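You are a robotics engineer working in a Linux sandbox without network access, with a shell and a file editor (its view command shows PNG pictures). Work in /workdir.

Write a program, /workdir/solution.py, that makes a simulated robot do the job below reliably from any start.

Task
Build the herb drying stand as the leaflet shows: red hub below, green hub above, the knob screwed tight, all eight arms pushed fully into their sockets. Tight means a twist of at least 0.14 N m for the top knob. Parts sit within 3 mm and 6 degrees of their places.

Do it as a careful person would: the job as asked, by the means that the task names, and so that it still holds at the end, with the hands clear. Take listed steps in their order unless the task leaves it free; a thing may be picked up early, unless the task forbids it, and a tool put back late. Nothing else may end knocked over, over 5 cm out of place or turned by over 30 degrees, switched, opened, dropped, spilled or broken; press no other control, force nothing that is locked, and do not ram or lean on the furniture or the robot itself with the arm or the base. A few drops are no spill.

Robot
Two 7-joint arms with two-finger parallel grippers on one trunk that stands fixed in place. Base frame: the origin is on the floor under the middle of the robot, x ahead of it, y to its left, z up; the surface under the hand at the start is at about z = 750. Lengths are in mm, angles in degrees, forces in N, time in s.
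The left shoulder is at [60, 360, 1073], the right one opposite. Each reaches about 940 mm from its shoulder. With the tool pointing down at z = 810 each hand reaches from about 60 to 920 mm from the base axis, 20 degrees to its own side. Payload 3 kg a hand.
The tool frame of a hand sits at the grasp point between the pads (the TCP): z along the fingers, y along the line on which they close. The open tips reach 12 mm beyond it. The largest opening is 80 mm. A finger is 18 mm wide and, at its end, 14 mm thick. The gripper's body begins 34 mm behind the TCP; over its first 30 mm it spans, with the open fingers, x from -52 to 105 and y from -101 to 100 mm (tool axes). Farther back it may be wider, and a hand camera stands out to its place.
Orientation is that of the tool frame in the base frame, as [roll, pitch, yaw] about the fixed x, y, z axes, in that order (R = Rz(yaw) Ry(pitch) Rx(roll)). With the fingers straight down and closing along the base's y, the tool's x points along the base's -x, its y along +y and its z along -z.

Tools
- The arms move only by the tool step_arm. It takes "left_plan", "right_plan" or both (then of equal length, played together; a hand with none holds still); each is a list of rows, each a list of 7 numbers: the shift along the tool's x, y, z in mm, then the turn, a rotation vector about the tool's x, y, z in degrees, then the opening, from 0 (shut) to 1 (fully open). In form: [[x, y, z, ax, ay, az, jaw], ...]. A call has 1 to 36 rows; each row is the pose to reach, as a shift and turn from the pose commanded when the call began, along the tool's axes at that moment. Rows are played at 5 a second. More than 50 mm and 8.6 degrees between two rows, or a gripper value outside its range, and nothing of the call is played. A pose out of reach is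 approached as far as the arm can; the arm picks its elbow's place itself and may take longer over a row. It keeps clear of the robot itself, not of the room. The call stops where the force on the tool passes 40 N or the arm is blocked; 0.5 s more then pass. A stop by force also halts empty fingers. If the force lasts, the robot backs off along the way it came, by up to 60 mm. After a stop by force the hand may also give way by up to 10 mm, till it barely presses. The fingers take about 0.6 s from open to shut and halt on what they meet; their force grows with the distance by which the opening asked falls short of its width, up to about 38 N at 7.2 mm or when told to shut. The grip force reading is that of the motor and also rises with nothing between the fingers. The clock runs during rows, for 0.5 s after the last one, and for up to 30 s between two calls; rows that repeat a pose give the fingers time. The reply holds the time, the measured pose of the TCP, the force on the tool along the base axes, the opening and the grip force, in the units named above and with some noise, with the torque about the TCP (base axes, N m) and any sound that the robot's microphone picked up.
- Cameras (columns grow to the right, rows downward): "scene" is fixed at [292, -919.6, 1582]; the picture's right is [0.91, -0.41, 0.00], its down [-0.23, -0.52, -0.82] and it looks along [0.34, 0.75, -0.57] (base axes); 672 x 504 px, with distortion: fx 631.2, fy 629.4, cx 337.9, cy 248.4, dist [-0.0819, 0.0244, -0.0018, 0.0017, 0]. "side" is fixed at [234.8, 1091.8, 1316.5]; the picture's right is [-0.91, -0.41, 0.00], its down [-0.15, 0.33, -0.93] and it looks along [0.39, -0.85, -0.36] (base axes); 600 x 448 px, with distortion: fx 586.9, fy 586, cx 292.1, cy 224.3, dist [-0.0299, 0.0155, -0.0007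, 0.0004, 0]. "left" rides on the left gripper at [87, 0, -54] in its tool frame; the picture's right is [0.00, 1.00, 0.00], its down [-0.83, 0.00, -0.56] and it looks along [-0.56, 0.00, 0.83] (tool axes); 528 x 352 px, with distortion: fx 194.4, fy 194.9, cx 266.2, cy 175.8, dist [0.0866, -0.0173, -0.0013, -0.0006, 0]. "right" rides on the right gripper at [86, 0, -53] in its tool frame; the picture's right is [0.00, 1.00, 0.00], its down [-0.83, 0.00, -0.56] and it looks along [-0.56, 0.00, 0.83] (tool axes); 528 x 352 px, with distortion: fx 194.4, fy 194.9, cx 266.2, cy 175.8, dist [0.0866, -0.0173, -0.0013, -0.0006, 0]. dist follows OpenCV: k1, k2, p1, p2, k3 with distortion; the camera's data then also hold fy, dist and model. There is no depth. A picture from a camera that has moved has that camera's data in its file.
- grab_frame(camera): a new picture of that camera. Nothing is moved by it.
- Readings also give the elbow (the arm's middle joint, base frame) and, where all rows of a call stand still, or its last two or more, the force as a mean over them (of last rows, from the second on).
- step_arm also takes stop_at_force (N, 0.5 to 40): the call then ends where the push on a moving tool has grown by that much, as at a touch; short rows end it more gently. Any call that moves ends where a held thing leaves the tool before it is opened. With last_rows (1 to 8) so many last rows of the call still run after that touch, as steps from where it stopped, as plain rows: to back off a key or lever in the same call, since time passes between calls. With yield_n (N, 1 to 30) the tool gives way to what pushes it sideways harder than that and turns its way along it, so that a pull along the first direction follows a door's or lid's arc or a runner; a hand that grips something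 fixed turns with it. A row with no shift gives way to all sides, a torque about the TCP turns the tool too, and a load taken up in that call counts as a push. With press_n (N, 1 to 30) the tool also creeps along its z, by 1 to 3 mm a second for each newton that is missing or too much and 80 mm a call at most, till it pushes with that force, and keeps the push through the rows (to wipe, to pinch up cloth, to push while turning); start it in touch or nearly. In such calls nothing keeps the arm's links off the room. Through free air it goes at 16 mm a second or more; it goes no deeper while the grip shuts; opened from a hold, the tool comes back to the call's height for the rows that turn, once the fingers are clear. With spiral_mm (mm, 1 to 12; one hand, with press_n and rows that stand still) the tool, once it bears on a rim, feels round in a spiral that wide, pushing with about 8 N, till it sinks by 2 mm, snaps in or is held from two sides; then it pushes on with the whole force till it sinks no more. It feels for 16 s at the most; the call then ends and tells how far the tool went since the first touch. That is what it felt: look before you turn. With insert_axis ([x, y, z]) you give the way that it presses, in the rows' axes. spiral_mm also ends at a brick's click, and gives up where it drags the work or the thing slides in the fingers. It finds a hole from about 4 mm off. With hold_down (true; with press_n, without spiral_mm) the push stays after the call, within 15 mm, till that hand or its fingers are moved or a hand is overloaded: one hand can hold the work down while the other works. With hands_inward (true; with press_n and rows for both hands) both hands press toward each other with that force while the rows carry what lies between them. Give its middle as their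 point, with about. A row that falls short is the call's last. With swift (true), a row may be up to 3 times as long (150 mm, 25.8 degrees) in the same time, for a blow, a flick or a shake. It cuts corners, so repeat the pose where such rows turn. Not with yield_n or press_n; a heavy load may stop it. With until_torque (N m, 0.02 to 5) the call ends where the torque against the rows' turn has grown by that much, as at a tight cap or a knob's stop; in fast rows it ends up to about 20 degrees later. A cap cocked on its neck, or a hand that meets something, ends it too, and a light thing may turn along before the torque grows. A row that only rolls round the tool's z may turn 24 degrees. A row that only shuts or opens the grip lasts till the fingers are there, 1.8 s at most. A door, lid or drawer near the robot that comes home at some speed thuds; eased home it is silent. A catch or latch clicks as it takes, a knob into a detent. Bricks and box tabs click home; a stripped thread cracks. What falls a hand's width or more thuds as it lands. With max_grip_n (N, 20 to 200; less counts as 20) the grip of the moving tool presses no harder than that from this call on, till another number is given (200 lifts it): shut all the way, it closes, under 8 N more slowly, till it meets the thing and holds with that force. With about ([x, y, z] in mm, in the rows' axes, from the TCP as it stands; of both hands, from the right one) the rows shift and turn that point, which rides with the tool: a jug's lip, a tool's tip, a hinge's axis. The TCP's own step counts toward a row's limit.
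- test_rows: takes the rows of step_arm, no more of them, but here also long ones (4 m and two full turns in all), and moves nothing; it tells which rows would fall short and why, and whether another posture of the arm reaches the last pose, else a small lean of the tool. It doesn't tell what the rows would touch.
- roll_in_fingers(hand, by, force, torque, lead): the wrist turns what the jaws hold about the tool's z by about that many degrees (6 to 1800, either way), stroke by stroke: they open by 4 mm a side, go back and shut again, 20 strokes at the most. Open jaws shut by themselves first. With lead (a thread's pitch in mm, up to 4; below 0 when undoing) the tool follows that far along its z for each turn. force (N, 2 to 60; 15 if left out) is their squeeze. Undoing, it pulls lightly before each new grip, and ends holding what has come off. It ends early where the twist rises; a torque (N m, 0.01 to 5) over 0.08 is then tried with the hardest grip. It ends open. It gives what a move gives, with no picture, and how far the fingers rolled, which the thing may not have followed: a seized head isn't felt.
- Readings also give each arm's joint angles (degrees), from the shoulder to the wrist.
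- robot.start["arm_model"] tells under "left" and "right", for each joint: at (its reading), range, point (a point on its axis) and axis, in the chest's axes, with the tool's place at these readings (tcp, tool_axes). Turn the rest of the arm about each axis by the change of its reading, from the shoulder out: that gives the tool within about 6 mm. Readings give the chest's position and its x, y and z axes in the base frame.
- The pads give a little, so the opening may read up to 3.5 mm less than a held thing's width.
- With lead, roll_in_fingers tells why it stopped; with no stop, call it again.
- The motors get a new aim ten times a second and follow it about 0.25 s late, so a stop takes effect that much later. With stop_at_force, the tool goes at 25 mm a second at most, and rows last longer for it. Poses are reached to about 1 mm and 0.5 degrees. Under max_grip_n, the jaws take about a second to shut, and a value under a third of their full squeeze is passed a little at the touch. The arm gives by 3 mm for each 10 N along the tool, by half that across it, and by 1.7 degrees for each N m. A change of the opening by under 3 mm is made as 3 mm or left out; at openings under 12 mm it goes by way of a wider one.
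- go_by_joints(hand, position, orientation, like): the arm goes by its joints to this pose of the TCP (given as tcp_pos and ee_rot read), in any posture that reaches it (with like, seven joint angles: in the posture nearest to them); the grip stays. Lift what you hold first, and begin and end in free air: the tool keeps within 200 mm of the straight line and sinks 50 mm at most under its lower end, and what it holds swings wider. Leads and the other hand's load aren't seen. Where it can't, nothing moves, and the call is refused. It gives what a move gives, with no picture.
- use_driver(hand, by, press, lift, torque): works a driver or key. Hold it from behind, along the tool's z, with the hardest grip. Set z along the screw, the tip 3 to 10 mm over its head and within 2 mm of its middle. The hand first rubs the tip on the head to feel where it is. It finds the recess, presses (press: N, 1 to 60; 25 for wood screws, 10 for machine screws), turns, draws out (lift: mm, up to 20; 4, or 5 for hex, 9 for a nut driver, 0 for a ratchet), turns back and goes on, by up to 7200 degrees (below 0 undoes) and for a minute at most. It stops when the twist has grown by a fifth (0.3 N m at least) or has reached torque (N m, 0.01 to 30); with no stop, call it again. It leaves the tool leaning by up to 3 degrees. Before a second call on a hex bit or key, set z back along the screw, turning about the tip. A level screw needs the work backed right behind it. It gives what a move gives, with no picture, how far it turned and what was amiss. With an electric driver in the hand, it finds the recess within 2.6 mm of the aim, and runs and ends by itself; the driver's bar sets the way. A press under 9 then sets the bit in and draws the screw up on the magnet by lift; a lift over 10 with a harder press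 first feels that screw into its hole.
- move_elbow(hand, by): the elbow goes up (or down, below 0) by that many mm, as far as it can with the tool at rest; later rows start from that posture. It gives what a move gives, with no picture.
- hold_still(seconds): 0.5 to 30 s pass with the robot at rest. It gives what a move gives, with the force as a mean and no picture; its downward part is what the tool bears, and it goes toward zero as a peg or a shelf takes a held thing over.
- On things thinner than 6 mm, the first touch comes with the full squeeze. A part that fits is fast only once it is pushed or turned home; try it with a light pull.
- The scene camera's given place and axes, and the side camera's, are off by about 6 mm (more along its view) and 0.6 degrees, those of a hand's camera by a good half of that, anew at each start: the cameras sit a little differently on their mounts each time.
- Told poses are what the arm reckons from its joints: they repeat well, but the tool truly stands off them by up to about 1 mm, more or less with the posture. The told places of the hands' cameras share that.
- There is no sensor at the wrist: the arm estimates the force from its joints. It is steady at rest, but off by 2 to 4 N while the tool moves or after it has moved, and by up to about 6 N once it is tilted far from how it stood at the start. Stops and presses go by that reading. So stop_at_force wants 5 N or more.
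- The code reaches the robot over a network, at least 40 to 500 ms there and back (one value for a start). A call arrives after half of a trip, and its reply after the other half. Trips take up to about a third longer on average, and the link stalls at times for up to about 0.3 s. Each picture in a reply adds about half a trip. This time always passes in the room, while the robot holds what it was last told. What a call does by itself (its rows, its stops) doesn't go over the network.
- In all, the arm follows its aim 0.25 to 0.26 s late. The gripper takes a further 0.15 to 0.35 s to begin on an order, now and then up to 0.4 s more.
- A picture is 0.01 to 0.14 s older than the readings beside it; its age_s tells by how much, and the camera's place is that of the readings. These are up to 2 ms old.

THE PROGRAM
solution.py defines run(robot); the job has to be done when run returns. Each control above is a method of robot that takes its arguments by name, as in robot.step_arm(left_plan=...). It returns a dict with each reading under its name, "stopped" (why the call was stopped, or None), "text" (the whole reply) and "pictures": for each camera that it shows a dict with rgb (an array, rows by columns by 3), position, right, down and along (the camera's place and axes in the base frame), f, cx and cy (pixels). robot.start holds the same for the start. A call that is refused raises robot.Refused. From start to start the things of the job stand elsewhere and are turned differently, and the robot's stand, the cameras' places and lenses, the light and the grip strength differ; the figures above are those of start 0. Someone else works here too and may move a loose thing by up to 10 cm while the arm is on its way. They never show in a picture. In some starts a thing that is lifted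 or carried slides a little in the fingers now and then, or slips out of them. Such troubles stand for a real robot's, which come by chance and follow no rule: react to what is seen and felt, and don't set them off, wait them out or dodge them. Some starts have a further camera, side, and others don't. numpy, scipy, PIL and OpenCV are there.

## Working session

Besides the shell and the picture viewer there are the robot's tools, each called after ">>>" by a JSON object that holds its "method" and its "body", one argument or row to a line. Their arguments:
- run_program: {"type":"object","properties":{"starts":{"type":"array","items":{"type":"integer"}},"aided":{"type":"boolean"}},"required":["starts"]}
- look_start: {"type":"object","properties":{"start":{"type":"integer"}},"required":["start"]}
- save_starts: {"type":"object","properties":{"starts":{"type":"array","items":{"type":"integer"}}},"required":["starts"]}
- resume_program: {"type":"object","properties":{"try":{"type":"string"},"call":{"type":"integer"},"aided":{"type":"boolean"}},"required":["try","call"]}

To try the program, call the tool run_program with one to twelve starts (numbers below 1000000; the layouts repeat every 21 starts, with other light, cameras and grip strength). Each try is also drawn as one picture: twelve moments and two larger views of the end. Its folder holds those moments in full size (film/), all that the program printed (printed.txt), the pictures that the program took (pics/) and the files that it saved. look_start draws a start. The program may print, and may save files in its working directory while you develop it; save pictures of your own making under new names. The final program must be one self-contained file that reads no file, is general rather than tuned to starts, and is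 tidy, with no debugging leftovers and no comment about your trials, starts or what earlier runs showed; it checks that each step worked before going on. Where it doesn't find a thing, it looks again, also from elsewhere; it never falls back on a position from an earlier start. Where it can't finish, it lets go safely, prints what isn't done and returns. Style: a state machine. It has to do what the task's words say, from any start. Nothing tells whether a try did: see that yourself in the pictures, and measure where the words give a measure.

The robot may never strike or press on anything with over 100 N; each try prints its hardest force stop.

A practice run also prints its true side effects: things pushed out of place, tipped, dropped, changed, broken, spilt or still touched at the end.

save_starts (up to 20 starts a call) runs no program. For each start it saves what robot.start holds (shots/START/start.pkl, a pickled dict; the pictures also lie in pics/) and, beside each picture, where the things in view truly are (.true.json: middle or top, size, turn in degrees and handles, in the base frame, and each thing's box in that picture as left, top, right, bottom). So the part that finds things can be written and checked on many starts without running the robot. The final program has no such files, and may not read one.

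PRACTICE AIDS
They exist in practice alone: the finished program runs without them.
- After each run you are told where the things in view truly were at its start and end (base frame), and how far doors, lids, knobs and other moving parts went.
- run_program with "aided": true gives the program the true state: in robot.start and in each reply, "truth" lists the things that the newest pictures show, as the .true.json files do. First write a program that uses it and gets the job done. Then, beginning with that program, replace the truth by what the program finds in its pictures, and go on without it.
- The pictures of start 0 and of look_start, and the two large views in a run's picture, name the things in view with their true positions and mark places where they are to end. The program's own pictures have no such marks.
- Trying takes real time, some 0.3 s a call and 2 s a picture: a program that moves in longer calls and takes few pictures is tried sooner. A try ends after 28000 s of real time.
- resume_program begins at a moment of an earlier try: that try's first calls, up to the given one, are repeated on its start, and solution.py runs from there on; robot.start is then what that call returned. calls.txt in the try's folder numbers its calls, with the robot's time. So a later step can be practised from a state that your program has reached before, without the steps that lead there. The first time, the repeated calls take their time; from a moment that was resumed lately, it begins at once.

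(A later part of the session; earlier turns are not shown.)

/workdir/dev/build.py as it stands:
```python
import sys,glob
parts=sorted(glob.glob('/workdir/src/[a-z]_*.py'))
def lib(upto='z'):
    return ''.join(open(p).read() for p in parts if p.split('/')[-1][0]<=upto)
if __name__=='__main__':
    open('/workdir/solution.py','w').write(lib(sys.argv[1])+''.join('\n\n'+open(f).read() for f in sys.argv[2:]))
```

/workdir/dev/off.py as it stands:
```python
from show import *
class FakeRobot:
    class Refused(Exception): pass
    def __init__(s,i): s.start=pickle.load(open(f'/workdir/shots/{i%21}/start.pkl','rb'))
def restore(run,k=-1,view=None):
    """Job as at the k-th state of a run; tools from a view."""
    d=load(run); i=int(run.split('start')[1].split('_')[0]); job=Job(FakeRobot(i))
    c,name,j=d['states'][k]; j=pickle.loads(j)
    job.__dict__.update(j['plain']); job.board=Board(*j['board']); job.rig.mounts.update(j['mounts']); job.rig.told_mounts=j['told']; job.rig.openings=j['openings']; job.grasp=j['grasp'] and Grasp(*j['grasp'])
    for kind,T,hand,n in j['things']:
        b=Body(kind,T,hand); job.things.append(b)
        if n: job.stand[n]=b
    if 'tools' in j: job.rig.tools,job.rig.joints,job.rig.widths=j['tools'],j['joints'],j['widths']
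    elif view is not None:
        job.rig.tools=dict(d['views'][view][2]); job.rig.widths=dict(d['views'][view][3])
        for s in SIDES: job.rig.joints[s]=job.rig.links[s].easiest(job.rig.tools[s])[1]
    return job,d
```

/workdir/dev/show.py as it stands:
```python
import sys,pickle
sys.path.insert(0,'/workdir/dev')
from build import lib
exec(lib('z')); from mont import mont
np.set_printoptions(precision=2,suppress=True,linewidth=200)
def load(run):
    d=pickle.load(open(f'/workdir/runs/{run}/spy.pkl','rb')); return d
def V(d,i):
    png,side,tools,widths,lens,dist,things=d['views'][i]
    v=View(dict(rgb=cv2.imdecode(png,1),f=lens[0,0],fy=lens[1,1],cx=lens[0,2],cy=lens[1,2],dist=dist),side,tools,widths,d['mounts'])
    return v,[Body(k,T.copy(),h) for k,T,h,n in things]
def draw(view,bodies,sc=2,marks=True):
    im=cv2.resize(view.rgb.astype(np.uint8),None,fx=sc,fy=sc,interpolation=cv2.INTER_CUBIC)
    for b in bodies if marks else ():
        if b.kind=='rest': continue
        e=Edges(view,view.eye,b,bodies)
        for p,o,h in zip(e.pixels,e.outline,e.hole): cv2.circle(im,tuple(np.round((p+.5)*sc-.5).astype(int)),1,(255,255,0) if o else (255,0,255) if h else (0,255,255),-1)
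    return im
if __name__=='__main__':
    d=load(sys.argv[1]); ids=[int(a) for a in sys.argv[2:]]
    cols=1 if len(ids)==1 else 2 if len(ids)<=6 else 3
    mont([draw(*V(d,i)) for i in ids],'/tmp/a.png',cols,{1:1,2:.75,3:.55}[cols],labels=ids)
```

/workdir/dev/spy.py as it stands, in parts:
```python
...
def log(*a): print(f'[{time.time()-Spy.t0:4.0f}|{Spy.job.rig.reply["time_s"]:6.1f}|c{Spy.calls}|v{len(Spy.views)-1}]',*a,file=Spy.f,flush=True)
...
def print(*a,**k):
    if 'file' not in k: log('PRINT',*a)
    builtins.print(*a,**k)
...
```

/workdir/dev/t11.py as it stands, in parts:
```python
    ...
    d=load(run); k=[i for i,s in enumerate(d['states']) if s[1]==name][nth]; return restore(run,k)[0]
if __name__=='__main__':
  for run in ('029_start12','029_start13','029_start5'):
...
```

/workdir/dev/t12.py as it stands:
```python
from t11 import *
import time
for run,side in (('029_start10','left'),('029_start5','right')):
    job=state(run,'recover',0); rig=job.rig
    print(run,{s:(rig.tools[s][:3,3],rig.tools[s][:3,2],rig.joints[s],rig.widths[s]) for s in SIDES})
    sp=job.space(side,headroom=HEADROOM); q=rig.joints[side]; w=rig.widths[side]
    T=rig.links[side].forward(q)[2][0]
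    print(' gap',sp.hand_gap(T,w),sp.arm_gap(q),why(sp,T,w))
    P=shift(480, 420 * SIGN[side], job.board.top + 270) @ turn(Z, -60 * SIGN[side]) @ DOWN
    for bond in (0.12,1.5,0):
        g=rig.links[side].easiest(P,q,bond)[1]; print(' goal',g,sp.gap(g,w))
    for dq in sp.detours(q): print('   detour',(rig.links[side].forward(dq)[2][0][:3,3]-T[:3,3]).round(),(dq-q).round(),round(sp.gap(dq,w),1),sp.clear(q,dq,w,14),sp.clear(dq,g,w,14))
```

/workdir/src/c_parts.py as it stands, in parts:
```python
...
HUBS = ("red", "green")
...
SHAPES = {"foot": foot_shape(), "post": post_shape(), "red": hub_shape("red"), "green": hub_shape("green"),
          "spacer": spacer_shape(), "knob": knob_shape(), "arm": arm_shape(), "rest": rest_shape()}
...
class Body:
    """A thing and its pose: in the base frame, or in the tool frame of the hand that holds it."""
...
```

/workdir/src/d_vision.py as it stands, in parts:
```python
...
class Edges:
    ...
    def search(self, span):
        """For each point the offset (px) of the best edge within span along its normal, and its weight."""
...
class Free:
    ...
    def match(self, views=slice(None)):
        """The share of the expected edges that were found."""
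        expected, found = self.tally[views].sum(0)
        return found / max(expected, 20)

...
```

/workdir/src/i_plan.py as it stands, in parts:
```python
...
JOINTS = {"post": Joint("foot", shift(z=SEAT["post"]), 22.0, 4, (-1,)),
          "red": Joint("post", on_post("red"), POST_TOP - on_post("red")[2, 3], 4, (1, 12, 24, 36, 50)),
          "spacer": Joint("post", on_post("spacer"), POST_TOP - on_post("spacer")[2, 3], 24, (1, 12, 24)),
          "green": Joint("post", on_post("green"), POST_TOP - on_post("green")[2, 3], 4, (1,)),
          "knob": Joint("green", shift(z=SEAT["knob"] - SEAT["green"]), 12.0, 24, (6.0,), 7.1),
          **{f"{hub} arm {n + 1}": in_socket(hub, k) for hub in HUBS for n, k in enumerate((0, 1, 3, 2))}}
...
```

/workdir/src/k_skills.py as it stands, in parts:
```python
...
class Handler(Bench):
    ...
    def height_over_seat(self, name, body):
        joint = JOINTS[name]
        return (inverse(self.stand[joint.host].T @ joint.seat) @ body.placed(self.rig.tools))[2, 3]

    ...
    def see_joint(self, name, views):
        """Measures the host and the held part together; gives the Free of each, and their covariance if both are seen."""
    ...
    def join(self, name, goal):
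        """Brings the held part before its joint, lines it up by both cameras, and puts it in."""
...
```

```bash
cd /workdir/runs && for s in 1 4 5 6 8 9 10 11 12 13; do echo "=== $s"; grep PRINT 029_start$s/log.txt | grep -v "in place" | cut -c1-170;  grep PRINT 029_start$s/log.txt | grep "in place" | tail -1; done
```

```text
=== 1
[ 368| 162.2|c54|v16] PRINT gather: the green lies where no hand can take it
[ 397| 181.8|c62|v20] PRINT gather: the green lies where no hand can take it
[ 436| 203.2|c70|v24] PRINT gather: the green lies where no hand can take it
[ 469| 225.6|c78|v28] PRINT gather: the green lies where no hand can take it
[ 505| 248.1|c86|v32] PRINT gather: the green lies where no hand can take it
=== 4
[ 378| 181.4|c62|v18] PRINT gather: no place to lay the red down
[ 410| 204.4|c71|v21] PRINT lay_down: no place to lay the red down
[ 429| 218.6|c78|v24] PRINT lay_down: no place to lay the red down
[ 429| 218.6|c78|v24] PRINT lay_down: no place to lay the red down
[ 449| 233.0|c84|v27] PRINT lay_down: no place to lay the red down
=== 5
[ 852| 691.8|c280|v96] PRINT knob: tight
[1233| 978.4|c435|v155] PRINT fetch: no free way for the right hand
[1349|1083.5|c465|v161] PRINT put_in: no place to lay the arm down
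[1391|1113.4|c477|v164] PRINT put_in: no place to lay the arm down
[1391|1113.4|c477|v164] PRINT lay_down: no place to lay the arm down
[1433|1142.2|c486|v167] PRINT put_in: no place to lay the arm down
[1207| 978.4|c435|v155] PRINT red arm 4: in place
=== 6
[ 368| 165.1|c59|v18] PRINT gather: no place to lay the red down
[ 392| 184.6|c69|v21] PRINT lay_down: no place to lay the red down
[ 411| 197.2|c75|v24] PRINT lay_down: no place to lay the red down
[ 411| 197.2|c75|v24] PRINT lay_down: no place to lay the red down
[ 430| 208.8|c81|v27] PRINT lay_down: no place to lay the red down
=== 8
[ 379| 167.6|c60|v18] PRINT gather: no place to lay the green down
[ 402| 187.5|c71|v21] PRINT lay_down: no place to lay the green down
[ 418| 199.2|c77|v24] PRINT lay_down: no place to lay the green down
[ 419| 199.2|c77|v24] PRINT lay_down: no place to lay the green down
[ 439| 211.4|c83|v27] PRINT lay_down: no place to lay the green down
=== 9
[ 462| 261.1|c98|v32] PRINT fetch: the red is no longer where it was
[ 897| 800.3|c276|v98] PRINT knob: tight
[1478|1296.5|c489|v176] PRINT put_in: the left arm did not get through: stopped (left hand): the held thing left the tool; the commanded pose is now the measured one
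[1863|1691.7|c636|v228] PRINT The stand is built.
[1806|1628.3|c623|v225] PRINT green arm 4: in place
=== 10
[ 824| 688.7|c264|v94] PRINT knob: tight
[1172| 993.7|c423|v153] PRINT fetch: no free way for the left hand
[1177| 993.7|c423|v153] PRINT recover: no free way for the left hand
[1182| 993.7|c423|v153] PRINT recover: no free way for the left hand
[1188| 993.7|c423|v153] PRINT recover: no free way for the left hand
[1194| 993.7|c423|v153] PRINT recover: no free way for the left hand
[1140| 978.3|c420|v153] PRINT red arm 4: in place
=== 11
[ 837| 704.7|c278|v95] PRINT knob: tight
[1268|1054.9|c452|v159] PRINT put_in: the green and the arm are not clearly seen together
[1343|1109.8|c471|v164] PRINT put_in: the green and the arm are not clearly seen together
[1406|1157.1|c488|v169] PRINT put_in: the green and the arm are not clearly seen together
[1730|1460.5|c606|v205] PRINT put_in: the green arm 3 could not be put in as it was held
[1688|1409.8|c586|v202] PRINT green arm 2: in place
=== 12
[ 462| 245.7|c103|v33] PRINT fetch: the red is no longer where it was
[ 863| 724.3|c282|v100] PRINT knob: tight
[1260|1053.4|c458|v161] PRINT put_in: no place to lay the arm down
[1311|1083.8|c469|v164] PRINT put_in: no place to lay the arm down
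[1366|1117.2|c477|v167] PRINT put_in: no place to lay the arm down
[1367|1117.2|c477|v167] PRINT lay_down: no place to lay the arm down
[1218|1009.1|c441|v158] PRINT red arm 4: in place
=== 13
[ 815| 685.0|c256|v93] PRINT knob: tight
[1157| 951.0|c385|v148] PRINT put_in: the red arm 3 does not go in
[1222|1007.7|c408|v154] PRINT put_in: the red and the arm are not clearly seen together
[1396|1134.1|c462|v177] PRINT put_in: the red arm 3 does not go in
[1399|1135.8|c463|v177] PRINT lay_down: no place to lay the arm down
[1614|1346.2|c558|v209] PRINT put_in: no place to lay the arm down
[1573|1296.5|c541|v206] PRINT red arm 4: in place
```

```bash
cd /workdir/dev && OMP_NUM_THREADS=1 python3 t11.py; OMP_NUM_THREADS=1 python3 t12.py
```

```text
029_start12 green arm 1 plan [ 0. -0.  0. -0.  0. -0.] cam [ 71.24  -0.   -18.78]
     board151.9(box7) thing9.2(box10 at [ 755.  -50. 1007.]) straininf armNone
     board188.1(box7) thing-3.4(box10 at [ 751.  -50. 1009.]) straininf armNone
     board213.9(box7) thing41.6(box10 at [ 751.  -50. 1009.]) straininf armNone
029_start12 green arm 1 real [-0.92 -0.09  0.81  0.07 -1.59 -0.25] cam [ 68.14   0.41 -19.87]
     board151.9(box7) thing5.9(box10 at [ 756.  -44. 1006.]) straininf armNone
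     board188.1(box7) thing-5.1(box10 at [ 751.  -50. 1009.]) straininf armNone
     board215.0(box7) thing38.8(box10 at [ 751.  -50. 1009.]) straininf armNone
  board goals 648 8
     board-4.3(box0) thing21.0(box6 at [670. 235. 774.]) strain0.0 arm109.37754291267174
     board-4.3(box0) thing21.0(box6 at [710. 235. 774.]) strain0.0 arm109.3775429126714
029_start13 green arm 1 plan [ 0.  0.  0. -0.  0. -0.] cam [ 71.24  -0.   -30.78]
     board157.5(box7) thing3.0(box10 at [ 756.  -14. 1010.]) straininf armNone
     board195.5(box7) thing-2.5(box10 at [ 748.  -17. 1006.]) straininf armNone
     board220.9(box7) thing37.8(box1 at [790.  -3. 972.]) straininf armNone
029_start13 green arm 1 real [-0.46  0.07  0.05 -0.04 -3.89  0.13] cam [ 65.78  -0.24 -34.79]
     board161.0(box7) thing-4.4(box10 at [ 756.  -14. 1010.]) straininf armNone
     board199.0(box7) thing-4.5(box10 at [ 743.  -17. 1003.]) straininf armNone
     board227.0(box7) thing36.3(box1 at [790.  -3. 972.]) straininf armNone
  board goals 720 8
     board-3.1(box1) thing4.2(box9 at [617.  40. 928.]) strain0.0 arm28.39362261495515
     board-3.1(box1) thing-2.2(box9 at [655.  27. 920.]) strain0.0 arm29.705837390915747
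029_start5 green arm 1 plan [ 0.  0.  0. -0.  0. -0.] cam [ 71.24  -0.   -30.78]
     board159.4(box7) thing3.5(box10 at [ 751. -154. 1009.]) straininf armNone
     board192.8(box7) thing-2.3(box10 at [ 743. -159. 1005.]) strain0.0 arm292.5875667342947
     board218.2(box7) thing37.8(box1 at [ 783. -138.  972.]) strain0.1 arm318.0435284608907
029_start5 green arm 1 real [-1.45 -0.31 -0.34  0.09 -1.95 -0.07] cam [ 68.69   0.34 -31.57]
     board160.1(box7) thing0.1(box10 at [ 751. -154. 1009.]) straininf armNone
     board193.5(box7) thing-2.7(box10 at [ 743. -159. 1005.]) strain0.0 arm295.5131166552035
     board220.1(box7) thing37.8(box0 at [ 777. -129.  972.]) strain0.0 arm322.1799890068322
  board goals 612 8
     board-3.2(box0) thing18.8(box9 at [ 732. -230.  917.]) strain0.5 arm45.94007455940134
     board-3.2(box0) thing28.0(box7 at [ 743. -194.  899.]) strain0.0 arm44.39816617499899
029_start4 plan 72 board1.5(box0) thing14.4(box9 at [595.  -7. 789.]) strain0.2 arm51.76991527260222
029_start4 real 72 board0.7(box1) thing13.7(box9 at [595.  -7. 789.]) strain0.2 arm51.10537527098518
029_start6 plan 72 board1.5(box0) thing2.3(box6 at [681. 192. 778.]) strain0.9 arm71.24712937463258
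029_start6 real 72 board0.8(box0) thing2.9(box6 at [675. 186. 778.]) strain0.8 arm71.9273973336513
029_start8 plan 75 board1.5(box0) thing46.3(box1 at [ 627. -259.  775.]) strain1.7 arm83.76244018363593
029_start8 real 75 board0.9(box1) thing46.3(box1 at [ 627. -259.  775.]) strain1.8 arm83.97861431700994
029_start10 {'left': (array([644.2, -59.3, 912.1]), array([0.53, 0.83, 0.21]), array([  58.7,   77.8,  -11. ,   46.7,  -78.1,  110.3, -165.7]), 79.5), 'right': (array([ 479.6, -420. , 1028.7]), array([-0.,  0., -1.]), array([ -6. , -18.4,  -2.1, 145. ,  -0.7,  53.5, -67.7]), 80.1)}
 gap -0.6468605332897823 41.19755599740472 board24.4(box7) thing22.6(box10 at [ 720. -136.  914.]) strain2.1 arm41.19755599740506
 goal [ -2.67 -18.42  -5.35 144.96  -2.1   53.4  -66.5 ] 50.0
 goal [ 11.7  -19.42 -19.39 144.86  -7.86  53.79 -62.  ] 50.0
 goal [ -7.66 -18.34  -0.47 144.97  -0.18  53.37 -68.  ] 50.0
   detour [-0. -0. 60.] [ 4. -9. -6.  9.  4. -3. -1.] -3.0 False False
   detour [-40.  -0. 120.] [  9. -22.  -6.  23.   4.  -1.   0.] 50.0 False False
   detour [-110.   40.   80.] [  7. -31.   4.  43.   4.   4.  14.] 50.0 False True
   detour [-90.   0. 200.] [ 10. -35.  -1.  34.  -1.   5.  -1.] 50.0 False True
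   detour [-30. 110.  90.] [ -0. -34.   0.  47.  -2.  -5.  14.] 8.4 False False
   detour [-120.  130.   10.] [  2. -34.   5.  59.   5.  -2.  27.] 18.4 False False
   detour [ -0. 200.  40.] [  2. -32. -12.  55.   0. -17.  21.] -13.9 False False
   detour [-200.  100.  160.] [  4. -54.  13.  68.   5.  11.  18.] 50.0 False True
   detour [-180.    0.  280.] [ 22. -48.  -6.  44.   1.  11.  -4.] 50.0 False True
029_start5 {'left': (array([ 669.2, -158.2, 1077.6]), array([ 0.17, -0.37, -0.91]), array([ 31.2,  36.1,  10.5,  73.3,   5.9,  49.4, -58.3]), 80.1), 'right': (array([676.8, -96.8, 908.7]), array([ 0.26, -0.96,  0.13]), array([  44.1,   67. ,   -3.2,   62.9,  -75.6,  114.2, -159.1]), 29.1)}
 gap 2.188798385117366 45.182481709561216 board27.2(box7) thing25.5(box1 at [ 669. -134.  915.]) strain0.4 arm45.182481709561216
 goal [ -2.71 -18.4   -5.31 144.95  -2.08  53.4  -66.5 ] 50.0
 goal [  7.04 -18.94 -14.83 144.89  -5.92  53.61 -63.5 ] 50.0
 goal [ -7.7  -18.32  -0.42 144.95  -0.16  53.37 -68.  ] 50.0
   detour [-16.  57.  -8.] [  9.  11. -11. -17.   9.   2.  -8.] -5.8 False False
   detour [-0.  0. 60.] [-5. -8.  8.  5. -7.  4. -2.] -3.6 False False
   detour [-40.  -0. 120.] [  6. -20.  -4.  18.   2.   0.  -2.] -9.1 False False
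   detour [-110.  -40.   80.] [  0. -28.   6.  37.   4.   3.  12.] 18.2 False False
   detour [-90.  -0. 200.] [  5. -33.   1.  29.   0.   6.  -3.] -63.0 True False
   detour [ -30. -110.   90.] [ -4. -27.  -2.  35.  -2.  -7.   7.] -19.2 False False
   detour [-120. -130.   10.] [ -4. -28.   2.  49.   4.  -6.  22.] 14.4 False False
   detour [  -0. -200.   40.] [ -3. -23. -14.  38.  -1. -20.  12.] -35.4 False False
   detour [-200. -100.  160.] [  6. -51.   2.  62.   8.   3.  13.] 23.5 False False
   detour [-180.   -0.  280.] [  7. -49.   8.  41.   1.  15.  -5.] -94.2 False False
```

```bash
cd /workdir/runs && grep -n "v15[5-9]\]\|v16[0-9]\]" 029_start11/log.txt | cut -c1-230 | head -70; cd /workdir && python3 dev/show.py 029_start11 158 159 163 164
```

```text
323:[1236|1028.2|c438|v155]   measure arm [155] 0.99 [105] [ 0.61  0.58  0.14 -0.    0.02  0.22]
324:[1238|1028.2|c438|v155]   located arm [724.05  94.96 773.15] [ 0. -1. -0.]
325:[1250|1028.2|c438|v155]   plan arm [724.05  94.96 773.15] left c3.9 w11.1 lean90 z45 tilt0/47 gc0.0
326:[1255|1040.0|c441|v156]   measure arm [155, 156] 0.99 [106 106] [ 0.54  0.04  0.13  0.01 -0.28 -0.  ]
327:[1256|1044.4|c444|v156]   took 10.7 31.8
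328:[1258|1047.0|c446|v157]   measure arm [157] 1.00 [76] [ 0.37 -0.02 -0.05  0.01 -0.07  0.06]
329:[1258|1047.0|c446|v157] == put_in green arm 1
330:[1264|1053.0|c450|v158]   measure arm [158] 0.95 [78] [-1.06  0.06  0.93 -0.04 -1.42  0.25]
331:[1264|1053.0|c450|v158]   fit [158] green [0.29] [29] [-0.15  0.1   0.1  -0.26 -0.31 -1.32] arm [0.88] [80] [-0.31 -0.03 -0.23  0.01 -2.26  0.41]
332:[1264|1053.0|c450|v158]   gauge doubt 1.787
333:[1268|1054.9|c452|v159]   measure green [159] 0.40 [68] [ 0.71 -0.26  0.34 -0.16 -0.08 -0.35]
334:[1268|1054.9|c452|v159]   fit [159] green [0.37] [68] [ 0.67 -0.25  0.37 -0.18 -0.07 -0.28] arm [0.85] [77] [-0.71  0.21  1.44 -0.13  0.23 -0.09]
335:[1268|1054.9|c452|v159] PRINT put_in: the green and the arm are not clearly seen together
336:[1268|1054.9|c452|v159] == recover green arm 1
337:[1278|1062.8|c455|v159]   vantage right n6 far201 rise63 head-146 lean35 5.2s
338:[1284|1068.6|c458|v160]   measure foot [160] 0.72 [807] [-1.22  1.22 -0.27  0.1  -0.19  1.63]
339:[1285|1068.6|c458|v160]   measure post [160] 0.75 [706] [-0.18  1.58  0.14  0.73  0.22 -0.11]
340:[1285|1068.6|c458|v160]   measure foot [160] 1.00 [110] [-0.21  0.16 -0.14  0.27 -0.07 -0.01]
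341:[1290|1068.6|c458|v160]   vantage right n6 far222 rise46 head128 lean17 5.0s
342:[1298|1078.5|c461|v161]   measure foot [160, 161] 0.81 [ 819 1054] [ 0.04  0.62  0.92  0.3   0.01 -0.03]
343:[1300|1078.5|c461|v161]   measure post [160, 161] 0.78 [719 886] [-0.65  0.92  0.09  0.27  0.12 -0.08]
344:[1300|1078.5|c461|v161]   measure foot [160, 161] 0.98 [111 167] [ 0.2  -0.09 -0.09 -0.08 -0.38 -0.01]
345:[1307|1078.5|c461|v161]   vantage right n6 far257 rise42 head-67 lean63 6.3s
346:[1317|1089.5|c465|v162]   measure foot [160, 161, 162] 0.83 [ 829 1070 1110] [-0.28 -0.21 -0.24  0.03  0.14 -0.06]
347:[1319|1089.5|c465|v162]   measure post [160, 161, 162] 0.81 [718 902 939] [ 0.17  0.15 -0.18  0.06 -0.11  0.02]
348:[1319|1089.5|c465|v162]   measure foot [160, 161, 162] 0.99 [110 166 170] [ 0.38 -0.25 -0.32  0.35 -0.09 -0.01]
349:[1321|1089.5|c465|v162]   in joint red arm 4 0.96 -1.0
350:[1322|1089.5|c465|v162]   in joint red arm 3 0.94 -0.2
351:[1324|1089.5|c465|v162]   in joint red arm 2 0.83 -0.3
352:[1326|1089.5|c465|v162]   in joint red arm 1 0.85 -0.6
353:[1326|1089.5|c465|v162] == put_in green arm 1
354:[1336|1106.9|c469|v163]   measure arm [163] 0.93 [75] [ 0.02  0.    0.01  0.01  1.19 -0.28]
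355:[1339|1106.9|c469|v163]   measure green [163] 0.66 [33] [-0.24  0.3   0.05 -0.42 -0.66 -0.33]
356:[1339|1106.9|c469|v163]   fit [163] green [0.65] [33] [-0.24  0.31  0.04 -0.42 -0.68 -0.28] arm [0.91] [76] [ 0.3   0.02 -0.17 -0.01  1.47 -0.27]
357:[1339|1106.9|c469|v163]   gauge doubt 1.539
358:[1343|1109.8|c471|v164]   measure green [164] 0.36 [56] [ 0.5  -0.31  0.14  0.38  0.6  -1.83]
359:[1343|1109.8|c471|v164]   fit [164] green [0.4] [56] [ 0.65 -0.39  0.12  0.35  0.54 -1.91] arm [0.91] [73] [-0.03 -0.1  -0.22  0.07 -1.95  0.37]
360:[1343|1109.8|c471|v164] PRINT put_in: the green and the arm are not clearly seen together
361:[1343|1109.8|c471|v164] == recover green arm 1
362:[1357|1118.1|c474|v164]   vantage right n6 far216 rise48 head-147 lean16 8.8s
363:[1362|1123.7|c476|v165]   measure foot [165] 0.87 [1053] [ 0.88 -0.73 -0.   -0.25 -0.1   2.06]
364:[1362|1123.7|c476|v165]   measure post [165] 0.86 [885] [-0.67 -0.12 -0.1  -0.04  0.18 -0.  ]
365:[1362|1123.7|c476|v165]   measure foot [165] 1.00 [166] [-0.2  -0.05 -0.1   0.11 -0.38 -0.  ]
366:[1368|1123.7|c476|v165]   vantage right n6 far210 rise62 head70 lean25 6.1s
367:[1375|1132.6|c479|v166]   measure foot [165, 166] 0.85 [1050  822] [ 0.5   0.43  0.69  0.19 -0.15  0.11]
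368:[1376|1132.6|c479|v166]   measure post [165, 166] 0.82 [884 689] [-0.09  0.06  0.03  0.04  0.   -0.03]
369:[1376|1132.6|c479|v166]   measure foot [165, 166] 1.00 [166 133] [ 0.17 -0.15 -0.17  0.04 -0.39 -0.  ]
370:[1379|1132.6|c479|v166]   vantage right n6 far224 rise49 head-73 lean27 2.9s
371:[1388|1140.3|c482|v167]   measure foot [165, 166, 167] 0.85 [1049  824 1006] [-0.39  0.04 -0.03  0.11  0.05 -0.02]
372:[1390|1140.3|c482|v167]   measure post [165, 166, 167] 0.83 [885 689 842] [ 0.05  0.17 -0.1   0.08 -0.05  0.  ]
373:[1390|1140.3|c482|v167]   measure foot [165, 166, 167] 1.00 [166 134 166] [ 0.11 -0.17 -0.15  0.16 -0.32 -0.  ]
374:[1391|1140.3|c482|v167]   in joint red arm 4 0.95 -1.5
375:[1391|1140.3|c482|v167]   in joint red arm 3 0.99 -0.8
376:[1393|1140.3|c482|v167]   in joint red arm 2 0.9 -0.9
377:[1393|1140.3|c482|v167]   in joint red arm 1 0.91 0.2
378:[1393|1140.3|c482|v167] == put_in green arm 1
379:[1401|1154.2|c486|v168]   measure arm [168] 0.89 [78] [-0.04 -0.07 -0.63  0.04 -1.6   0.32]
380:[1402|1154.2|c486|v168]   measure green [168] 0.77 [33] [-0.05  0.07 -0.14 -0.24 -0.15 -2.43]
381:[1402|1154.2|c486|v168]   fit [168] green [0.74] [33] [-0.06  0.07 -0.13 -0.24 -0.18 -2.33] arm [0.87] [79] [ 0.06 -0.04 -0.23  0.03 -0.17  0.03]
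382:[1402|1154.2|c486|v168]   gauge doubt 1.299
383:[1406|1157.1|c488|v169]   measure green [169] 0.42 [64] [ 0.21 -0.23 -0.01  0.42  0.56 -0.47]
384:[1406|1157.1|c488|v169]   fit [169] green [0.42] [65] [ 0.23 -0.26  0.02  0.4   0.55 -0.52] arm [0.87] [77] [-0.54  0.16  1.18 -0.09  0.77 -0.2 ]
385:[1406|1157.1|c488|v169] PRINT put_in: the green and the arm are not clearly seen together
386:[1406|1157.1|c488|v169] == recover green arm 1
387:[1407|1160.3|c489|v169] == lay_down green arm 1
388:[1416|1170.8|c494|v169] == recover green arm 1
389:[1421|1175.1|c496|v169]   vantage right n6 far196 rise63 head-173 lean31 3.4s
```

View /tmp/a.png

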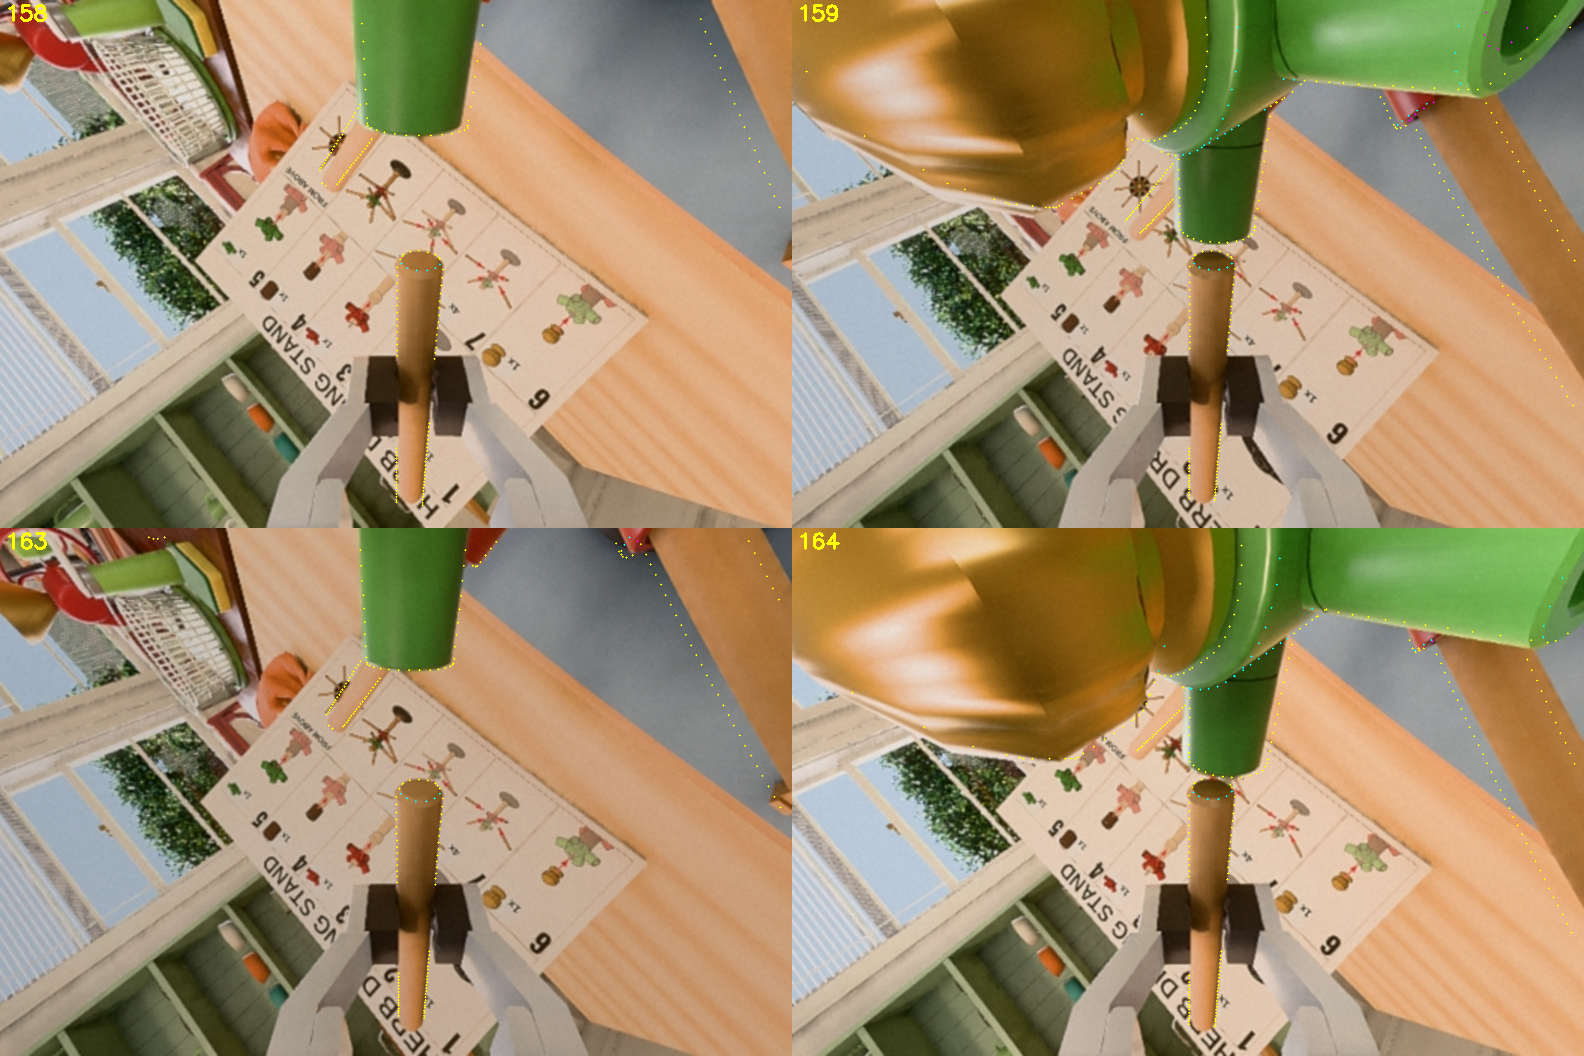

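```bash
cd /workdir/dev && cat > t13.py <<'EOF'
from off import *
import re,sys
def cases(run):
    name=None
    for l in open(f'/workdir/runs/{run}/log.txt'):
        m=re.search(r'== put_in (.*)',l)
        if m: name=m.group(1).strip()
        m=re.search(r'  fit (\[[\d, ]*\])',l)
        if m: yield name,eval(m.group(1)),l
def setup(job,d,ids):
    views=[V(d,i)[0] for i in ids]; things=d['views'][ids[-1]][6]
    job.things=[]; job.stand={}
    for kind,T,hand,n in things:
        b=Body(kind,T.copy(),hand); job.things.append(b)
        if n: job.stand[n]=b
    order=['foot']+list(JOINTS); job.stand=dict(sorted(job.stand.items(),key=lambda kv:order.index(kv[0])))
    job.rig.tools=views[-1].tools
    return views
if __name__=='__main__':
  for run,lo,hi in (('029_start11',158,169),('029_start13',128,154)):
    job,d=restore(run)
    for name,ids,l in cases(run):
        if not lo<=ids[-1]<=hi: continue
        out=[]
        for r in (0,0.15,0.3):
            for h in HUBS: SHAPES[h].roughness=r
            views=setup(job,d,ids)
            if not job.held: continue
            host,part,var=job.see_joint(name,views)
            out.append(f'{[round(float(host.match([i])),2) for i in range(len(views))]} {part.match():.2f} h{job.height_over_seat(name,job.held):.1f}')
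        print(run[4:],name,ids,host.tally[:,0].astype(int),' | '.join(out),flush=True)
EOF
OMP_NUM_THREADS=1 timeout 560 python3 t13.py
```

```text
start11 green arm 1 [158] [29] [0.72] 0.86 h50.2 | [0.77] 0.85 h50.2 | [0.76] 0.85 h50.2
start11 green arm 1 [159] [68] [0.37] 0.89 h27.8 | [0.57] 0.91 h28.2 | [0.65] 0.90 h28.3
start11 green arm 1 [163] [33] [0.69] 0.91 h46.8 | [0.73] 0.91 h46.8 | [0.79] 0.91 h46.8
start11 green arm 1 [164] [57] [0.36] 0.90 h28.1 | [0.55] 0.89 h28.0 | [0.59] 0.91 h28.0
start11 green arm 1 [168] [33] [0.78] 0.87 h48.6 | [0.85] 0.87 h48.6 | [0.88] 0.87 h48.6
start11 green arm 1 [169] [66] [0.46] 0.93 h27.9 | [0.57] 0.91 h27.7 | [0.63] 0.91 h27.7
start13 red arm 3 [128] [39] [0.74] 0.89 h24.0 | [0.8] 0.87 h24.0 | [0.85] 0.90 h24.1
start13 red arm 3 [128, 129] [38 78] [0.64, 0.64] 0.85 h24.7 | [0.8, 0.69] 0.86 h24.7 | [0.84, 0.71] 0.86 h24.7
start13 red arm 3 [128, 129, 130] [ 39  77 118] [0.52, 0.65, 0.62] 0.87 h24.5 | [0.75, 0.71, 0.66] 0.87 h24.4 | [0.83, 0.74, 0.7] 0.88 h24.5
start13 red arm 3 [129, 131, 132] [ 78 106  40] [0.64, 0.66, 0.47] 0.88 h21.5 | [0.73, 0.72, 0.54] 0.88 h21.8 | [0.75, 0.75, 0.62] 0.88 h21.6
start13 red arm 3 [133, 134] [97 49] [0.57, 0.6] 0.93 h11.9 | [0.62, 0.73] 0.94 h12.0 | [0.63, 0.86] 0.94 h12.0
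start13 red arm 3 [135, 136] [96 67] [0.51, 0.54] 0.93 h-1.4 | [0.57, 0.69] 0.94 h-1.4 | [0.62, 0.78] 0.94 h-1.4
start13 red arm 3 [137, 138] [98 43] [0.62, 0.56] 0.88 h20.6 | [0.69, 0.7] 0.88 h20.6 | [0.75, 0.8] 0.88 h20.6
start13 red arm 3 [139, 140] [97 48] [0.54, 0.65] 0.90 h12.1 | [0.58, 0.77] 0.90 h12.2 | [0.63, 0.85] 0.90 h12.2
start13 red arm 3 [141, 142] [97 67] [0.49, 0.41] 0.95 h-1.6 | [0.56, 0.58] 0.96 h-1.5 | [0.6, 0.77] 0.96 h-1.5
start13 red arm 3 [143, 144] [102  40] [0.71, 0.58] 0.87 h21.4 | [0.75, 0.77] 0.88 h21.3 | [0.78, 0.86] 0.88 h21.3
start13 red arm 3 [145, 146] [97 48] [0.55, 0.6] 0.90 h11.4 | [0.61, 0.73] 0.90 h11.4 | [0.65, 0.86] 0.90 h11.4
start13 red arm 3 [147, 148] [95 66] [0.51, 0.5] 0.97 h-1.4 | [0.55, 0.72] 0.97 h-1.4 | [0.61, 0.78] 0.96 h-1.4
start13 red arm 3 [152] [0] [0.0] 0.78 h48.7 | [0.0] 0.78 h48.7 | [0.0] 0.78 h48.7
start13 red arm 3 [153] [29] [0.86] 0.82 h24.3 | [0.95] 0.82 h24.3 | [0.99] 0.82 h24.3
start13 red arm 3 [153, 154] [29 77] [0.78, 0.46] 0.86 h25.2 | [0.94, 0.52] 0.86 h25.1 | [0.99, 0.54] 0.87 h25.1
```

```bash
cd /workdir/runs && grep "v12[6-9]\]\|v1[34][0-9]\]" 029_start13/log.txt | cut -c1-200 | head -70; cd /workdir && python3 dev/show.py 029_start13 133 134 135 136 137 138
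```

```text
[ 999| 856.0|c342|v126]   measure arm [126] 0.98 [85] [ 0.5  -0.23 -0.06  0.09  1.42 -0.19]
[ 999| 856.0|c342|v126] == put_in red arm 3
[1007| 863.3|c346|v127]   measure arm [127] 0.83 [83] [-2.36 -0.11  0.46  0.01 -0.39  0.11]
[1007| 863.3|c346|v127]   fit [127] red [0.0] [0] [0. 0. 0. 0. 0. 0.] arm [0.77] [84] [ 0.98 -0.03  0.41  0.    0.36  0.02]
[1007| 863.3|c346|v127]   gauge doubt 3.004
[1011| 865.5|c348|v128]   measure red [128] 0.74 [45] [ 0.05  0.13 -0.33 -0.18 -0.32  0.15]
[1011| 865.5|c348|v128]   fit [128] red [0.73] [43] [ 0.04  0.19 -0.28 -0.23 -0.3   0.34] arm [0.84] [85] [ 0.55 -0.03  1.2   0.02 -2.07 -0.12]
[1011| 865.5|c348|v128]   gauge doubt 1.337
[1016| 868.7|c349|v128]   vantage left n6 far254 rise60 head15 lean42 3.3s
[1025| 877.1|c352|v129]   measure red [128, 129] 0.72 [39 79] [ 0.57 -0.07 -0.07 -0.23  0.02  0.73]
[1025| 877.1|c352|v129]   fit [128, 129] red [0.72, 0.62] [38 78] [ 0.4   0.07 -0.04 -0.23  0.09  1.2 ] arm [0.83, 0.89] [85 95] [ 1.13  0.26 -1.68 -0.11  0.93  0.09]
[1025| 877.1|c352|v129]   gauge doubt 0.4
[1033| 877.1|c352|v129]   vantage left n6 far245 rise75 head19 lean13 7.9s
[1048| 885.9|c355|v130]   measure red [128, 129, 130] 0.69 [ 41  77 120] [ 0.4  -0.37 -0.09  0.16 -0.12 -0.74]
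[1048| 885.9|c355|v130]   fit [128, 129, 130] red [0.54, 0.66, 0.62] [ 42  78 118] [ 0.18 -0.2  -0.11  0.11 -0.01 -0.32] arm [0.8, 0.89, 0.93] [87 95 94] [ 0.14  0.17  0.02 -0.05  0.16  0.02]
[1048| 885.9|c355|v130]   gauge doubt 0.258
[1063| 891.9|c358|v132]   measure red [129, 131, 132] 0.72 [ 75 104  40] [ 0.34 -0.01 -0.04  0.04 -0.25 -0.1 ]
[1064| 891.9|c358|v132]   fit [129, 131, 132] red [0.61, 0.66, 0.56] [ 78 103  40] [ 0.15  0.02 -0.12 -0.01 -0.12  0.21] arm [0.89, 0.97, 0.77] [96 96 87] [ 0.11 -0.03  0.13 -0.02 -0.05  0.13]
[1064| 891.9|c358|v132]   gauge doubt 0.261
[1073| 899.0|c361|v134]   measure red [133, 134] 0.65 [94 48] [ 0.35 -0.33 -0.09  0.46 -0.23 -0.38]
[1074| 899.0|c361|v134]   fit [133, 134] red [0.58, 0.61] [96 48] [ 0.4  -0.42  0.08  0.32 -0.13 -0.54] arm [0.99, 0.87] [83 70] [ 0.02 -0.14  0.01  0.04  0.03 -0.03]
[1074| 899.0|c361|v134]   height 11.9 told 11.8 F [ 1.9  0.6 -0.6]
[1081| 904.7|c364|v136]   measure red [135, 136] 0.62 [98 67] [ 0.1  -0.34  0.15  0.13  0.12 -0.57]
[1082| 904.7|c364|v136]   fit [135, 136] red [0.53, 0.43] [97 67] [-0.04 -0.24  0.08  0.14  0.27 -0.14] arm [0.98, 0.88] [69 58] [ 0.33 -0.19  0.15  0.01  0.05  0.22]
[1082| 904.7|c364|v136]   height inf told -1.6 F [0.1 0.9 2.5]
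[1097| 913.0|c368|v138]   measure red [137, 138] 0.74 [99 42] [-0.52  0.05 -0.06  0.49 -0.01 -0.85]
[1097| 913.0|c368|v138]   fit [137, 138] red [0.65, 0.5] [101  45] [-0.46 -0.12 -0.07  0.37  0.03 -0.82] arm [0.96, 0.79] [96 87] [ 0.06 -0.05  0.02 -0.    0.13  0.11]
[1097| 913.0|c368|v138]   gauge doubt 0.301
[1107| 918.2|c371|v140]   measure red [139, 140] 0.64 [94 48] [ 0.32 -0.18  0.04  0.19 -0.27  0.86]
[1107| 918.2|c371|v140]   fit [139, 140] red [0.53, 0.64] [94 48] [ 0.31 -0.16  0.24  0.13 -0.1   0.45] arm [0.94, 0.88] [81 70] [ 0.03 -0.19  0.32  0.07  0.11 -0.11]
[1107| 918.2|c371|v140]   height 12.0 told 12.1 F [-0.9  1.5 -1.4]
[1117| 924.3|c374|v142]   measure red [141, 142] 0.63 [98 67] [0.06 0.35 0.6  0.09 0.   0.12]
[1117| 924.3|c374|v142]   fit [141, 142] red [0.49, 0.35] [99 67] [ 0.4   0.68  0.44  0.34 -0.13  0.09] arm [0.99, 0.92] [66 58] [ 0.1  -0.15  0.32  0.03  0.16  0.04]
[1117| 924.3|c374|v142]   height inf told -1.3 F [-0.2  0.6  1.5]
[1128| 932.9|c378|v144]   measure red [143, 144] 0.73 [102  40] [-0.2   0.17 -0.04  0.09 -0.04  0.15]
[1128| 932.9|c378|v144]   fit [143, 144] red [0.72, 0.58] [102  40] [-0.28  0.04 -0.14 -0.02  0.07  0.19] arm [0.97, 0.76] [93 87] [-0.06 -0.05  0.18  0.01  0.31  0.02]
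[1128| 932.9|c378|v144]   gauge doubt 0.289
[1138| 938.1|c381|v146]   measure red [145, 146] 0.66 [95 49] [ 0.35 -0.2   0.01  0.26 -0.34  0.65]
[1139| 938.1|c381|v146]   fit [145, 146] red [0.54, 0.61] [95 48] [ 0.52 -0.25  0.26  0.11 -0.23  0.28] arm [0.95, 0.84] [75 68] [ 0.25 -0.09 -0.08  0.04  0.02 -0.06]
[1139| 938.1|c381|v146]   height 11.4 told 11.7 F [0.6 2.1 0.5]
[1151| 943.6|c384|v148]   measure red [147, 148] 0.62 [95 67] [ 0.27  0.59  0.53  0.35 -0.06  0.22]
[1151| 943.6|c384|v148]   fit [147, 148] red [0.51, 0.46] [95 67] [ 0.27  0.74  0.46  0.48 -0.06  0.08] arm [0.98, 0.95] [66 58] [-0.   -0.11 -0.55  0.01  0.17  0.1 ]
[1151| 943.6|c384|v148]   height inf told -1.5 F [1.1 0.7 0.4]
[1157| 951.0|c385|v148] PRINT put_in: the red arm 3 does not go in
[1157| 951.0|c385|v148] == recover red arm 3
[1168| 959.5|c389|v148]   vantage left n6 far235 rise54 head60 lean15 4.6s
[1172| 965.2|c391|v149]   measure foot [149] 0.83 [851] [ 1.06  1.7   0.22  0.21 -0.42 -0.73]
[1173| 965.2|c391|v149]   measure post [149] 0.82 [713] [-0.92  0.71  0.17  0.3   0.43  0.02]
[1173| 965.2|c391|v149]   measure foot [149] 0.99 [139] [ 0.18 -0.48 -0.1  -0.31  0.11 -0.  ]
[1178| 965.2|c391|v149]   vantage left n6 far203 rise66 head-119 lean20 5.0s
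```

```bash
cd /workdir && cat dev/zoom.py; python3 dev/show.py 029_start13 135 136 141 142 153 154
```

```text
from show import *
def crop(d,i,half=55,sc=4,marks=True,tag=''):
    v,b=V(d,i); h=[x for x in b if x.hand][0]
    p=v.project(apply(inverse(v.eye)@h.placed(v.tools),[[0,0,0]]))[0]
    dist=np.linalg.norm((inverse(v.eye)@h.placed(v.tools))[:3,3]); half=int(np.clip(194*32/dist,30,70)); sc=int(round(440/(2*half)+.49))
    im=draw(v,b,sc,marks); im=cv2.copyMakeBorder(im,600,600,600,600,cv2.BORDER_CONSTANT); x,y=(p*sc+600).astype(int)
    return im[y-220:y+220,x-220:x+220]
if __name__=='__main__':
    ims=[];lab=[]
    for a in sys.argv[1:]:
        if '_' in a: d=load(a); continue
        ims.append(crop(d,int(a))); lab.append(a)
    mont(ims,'/tmp/a.png',4,1,labels=lab)
```

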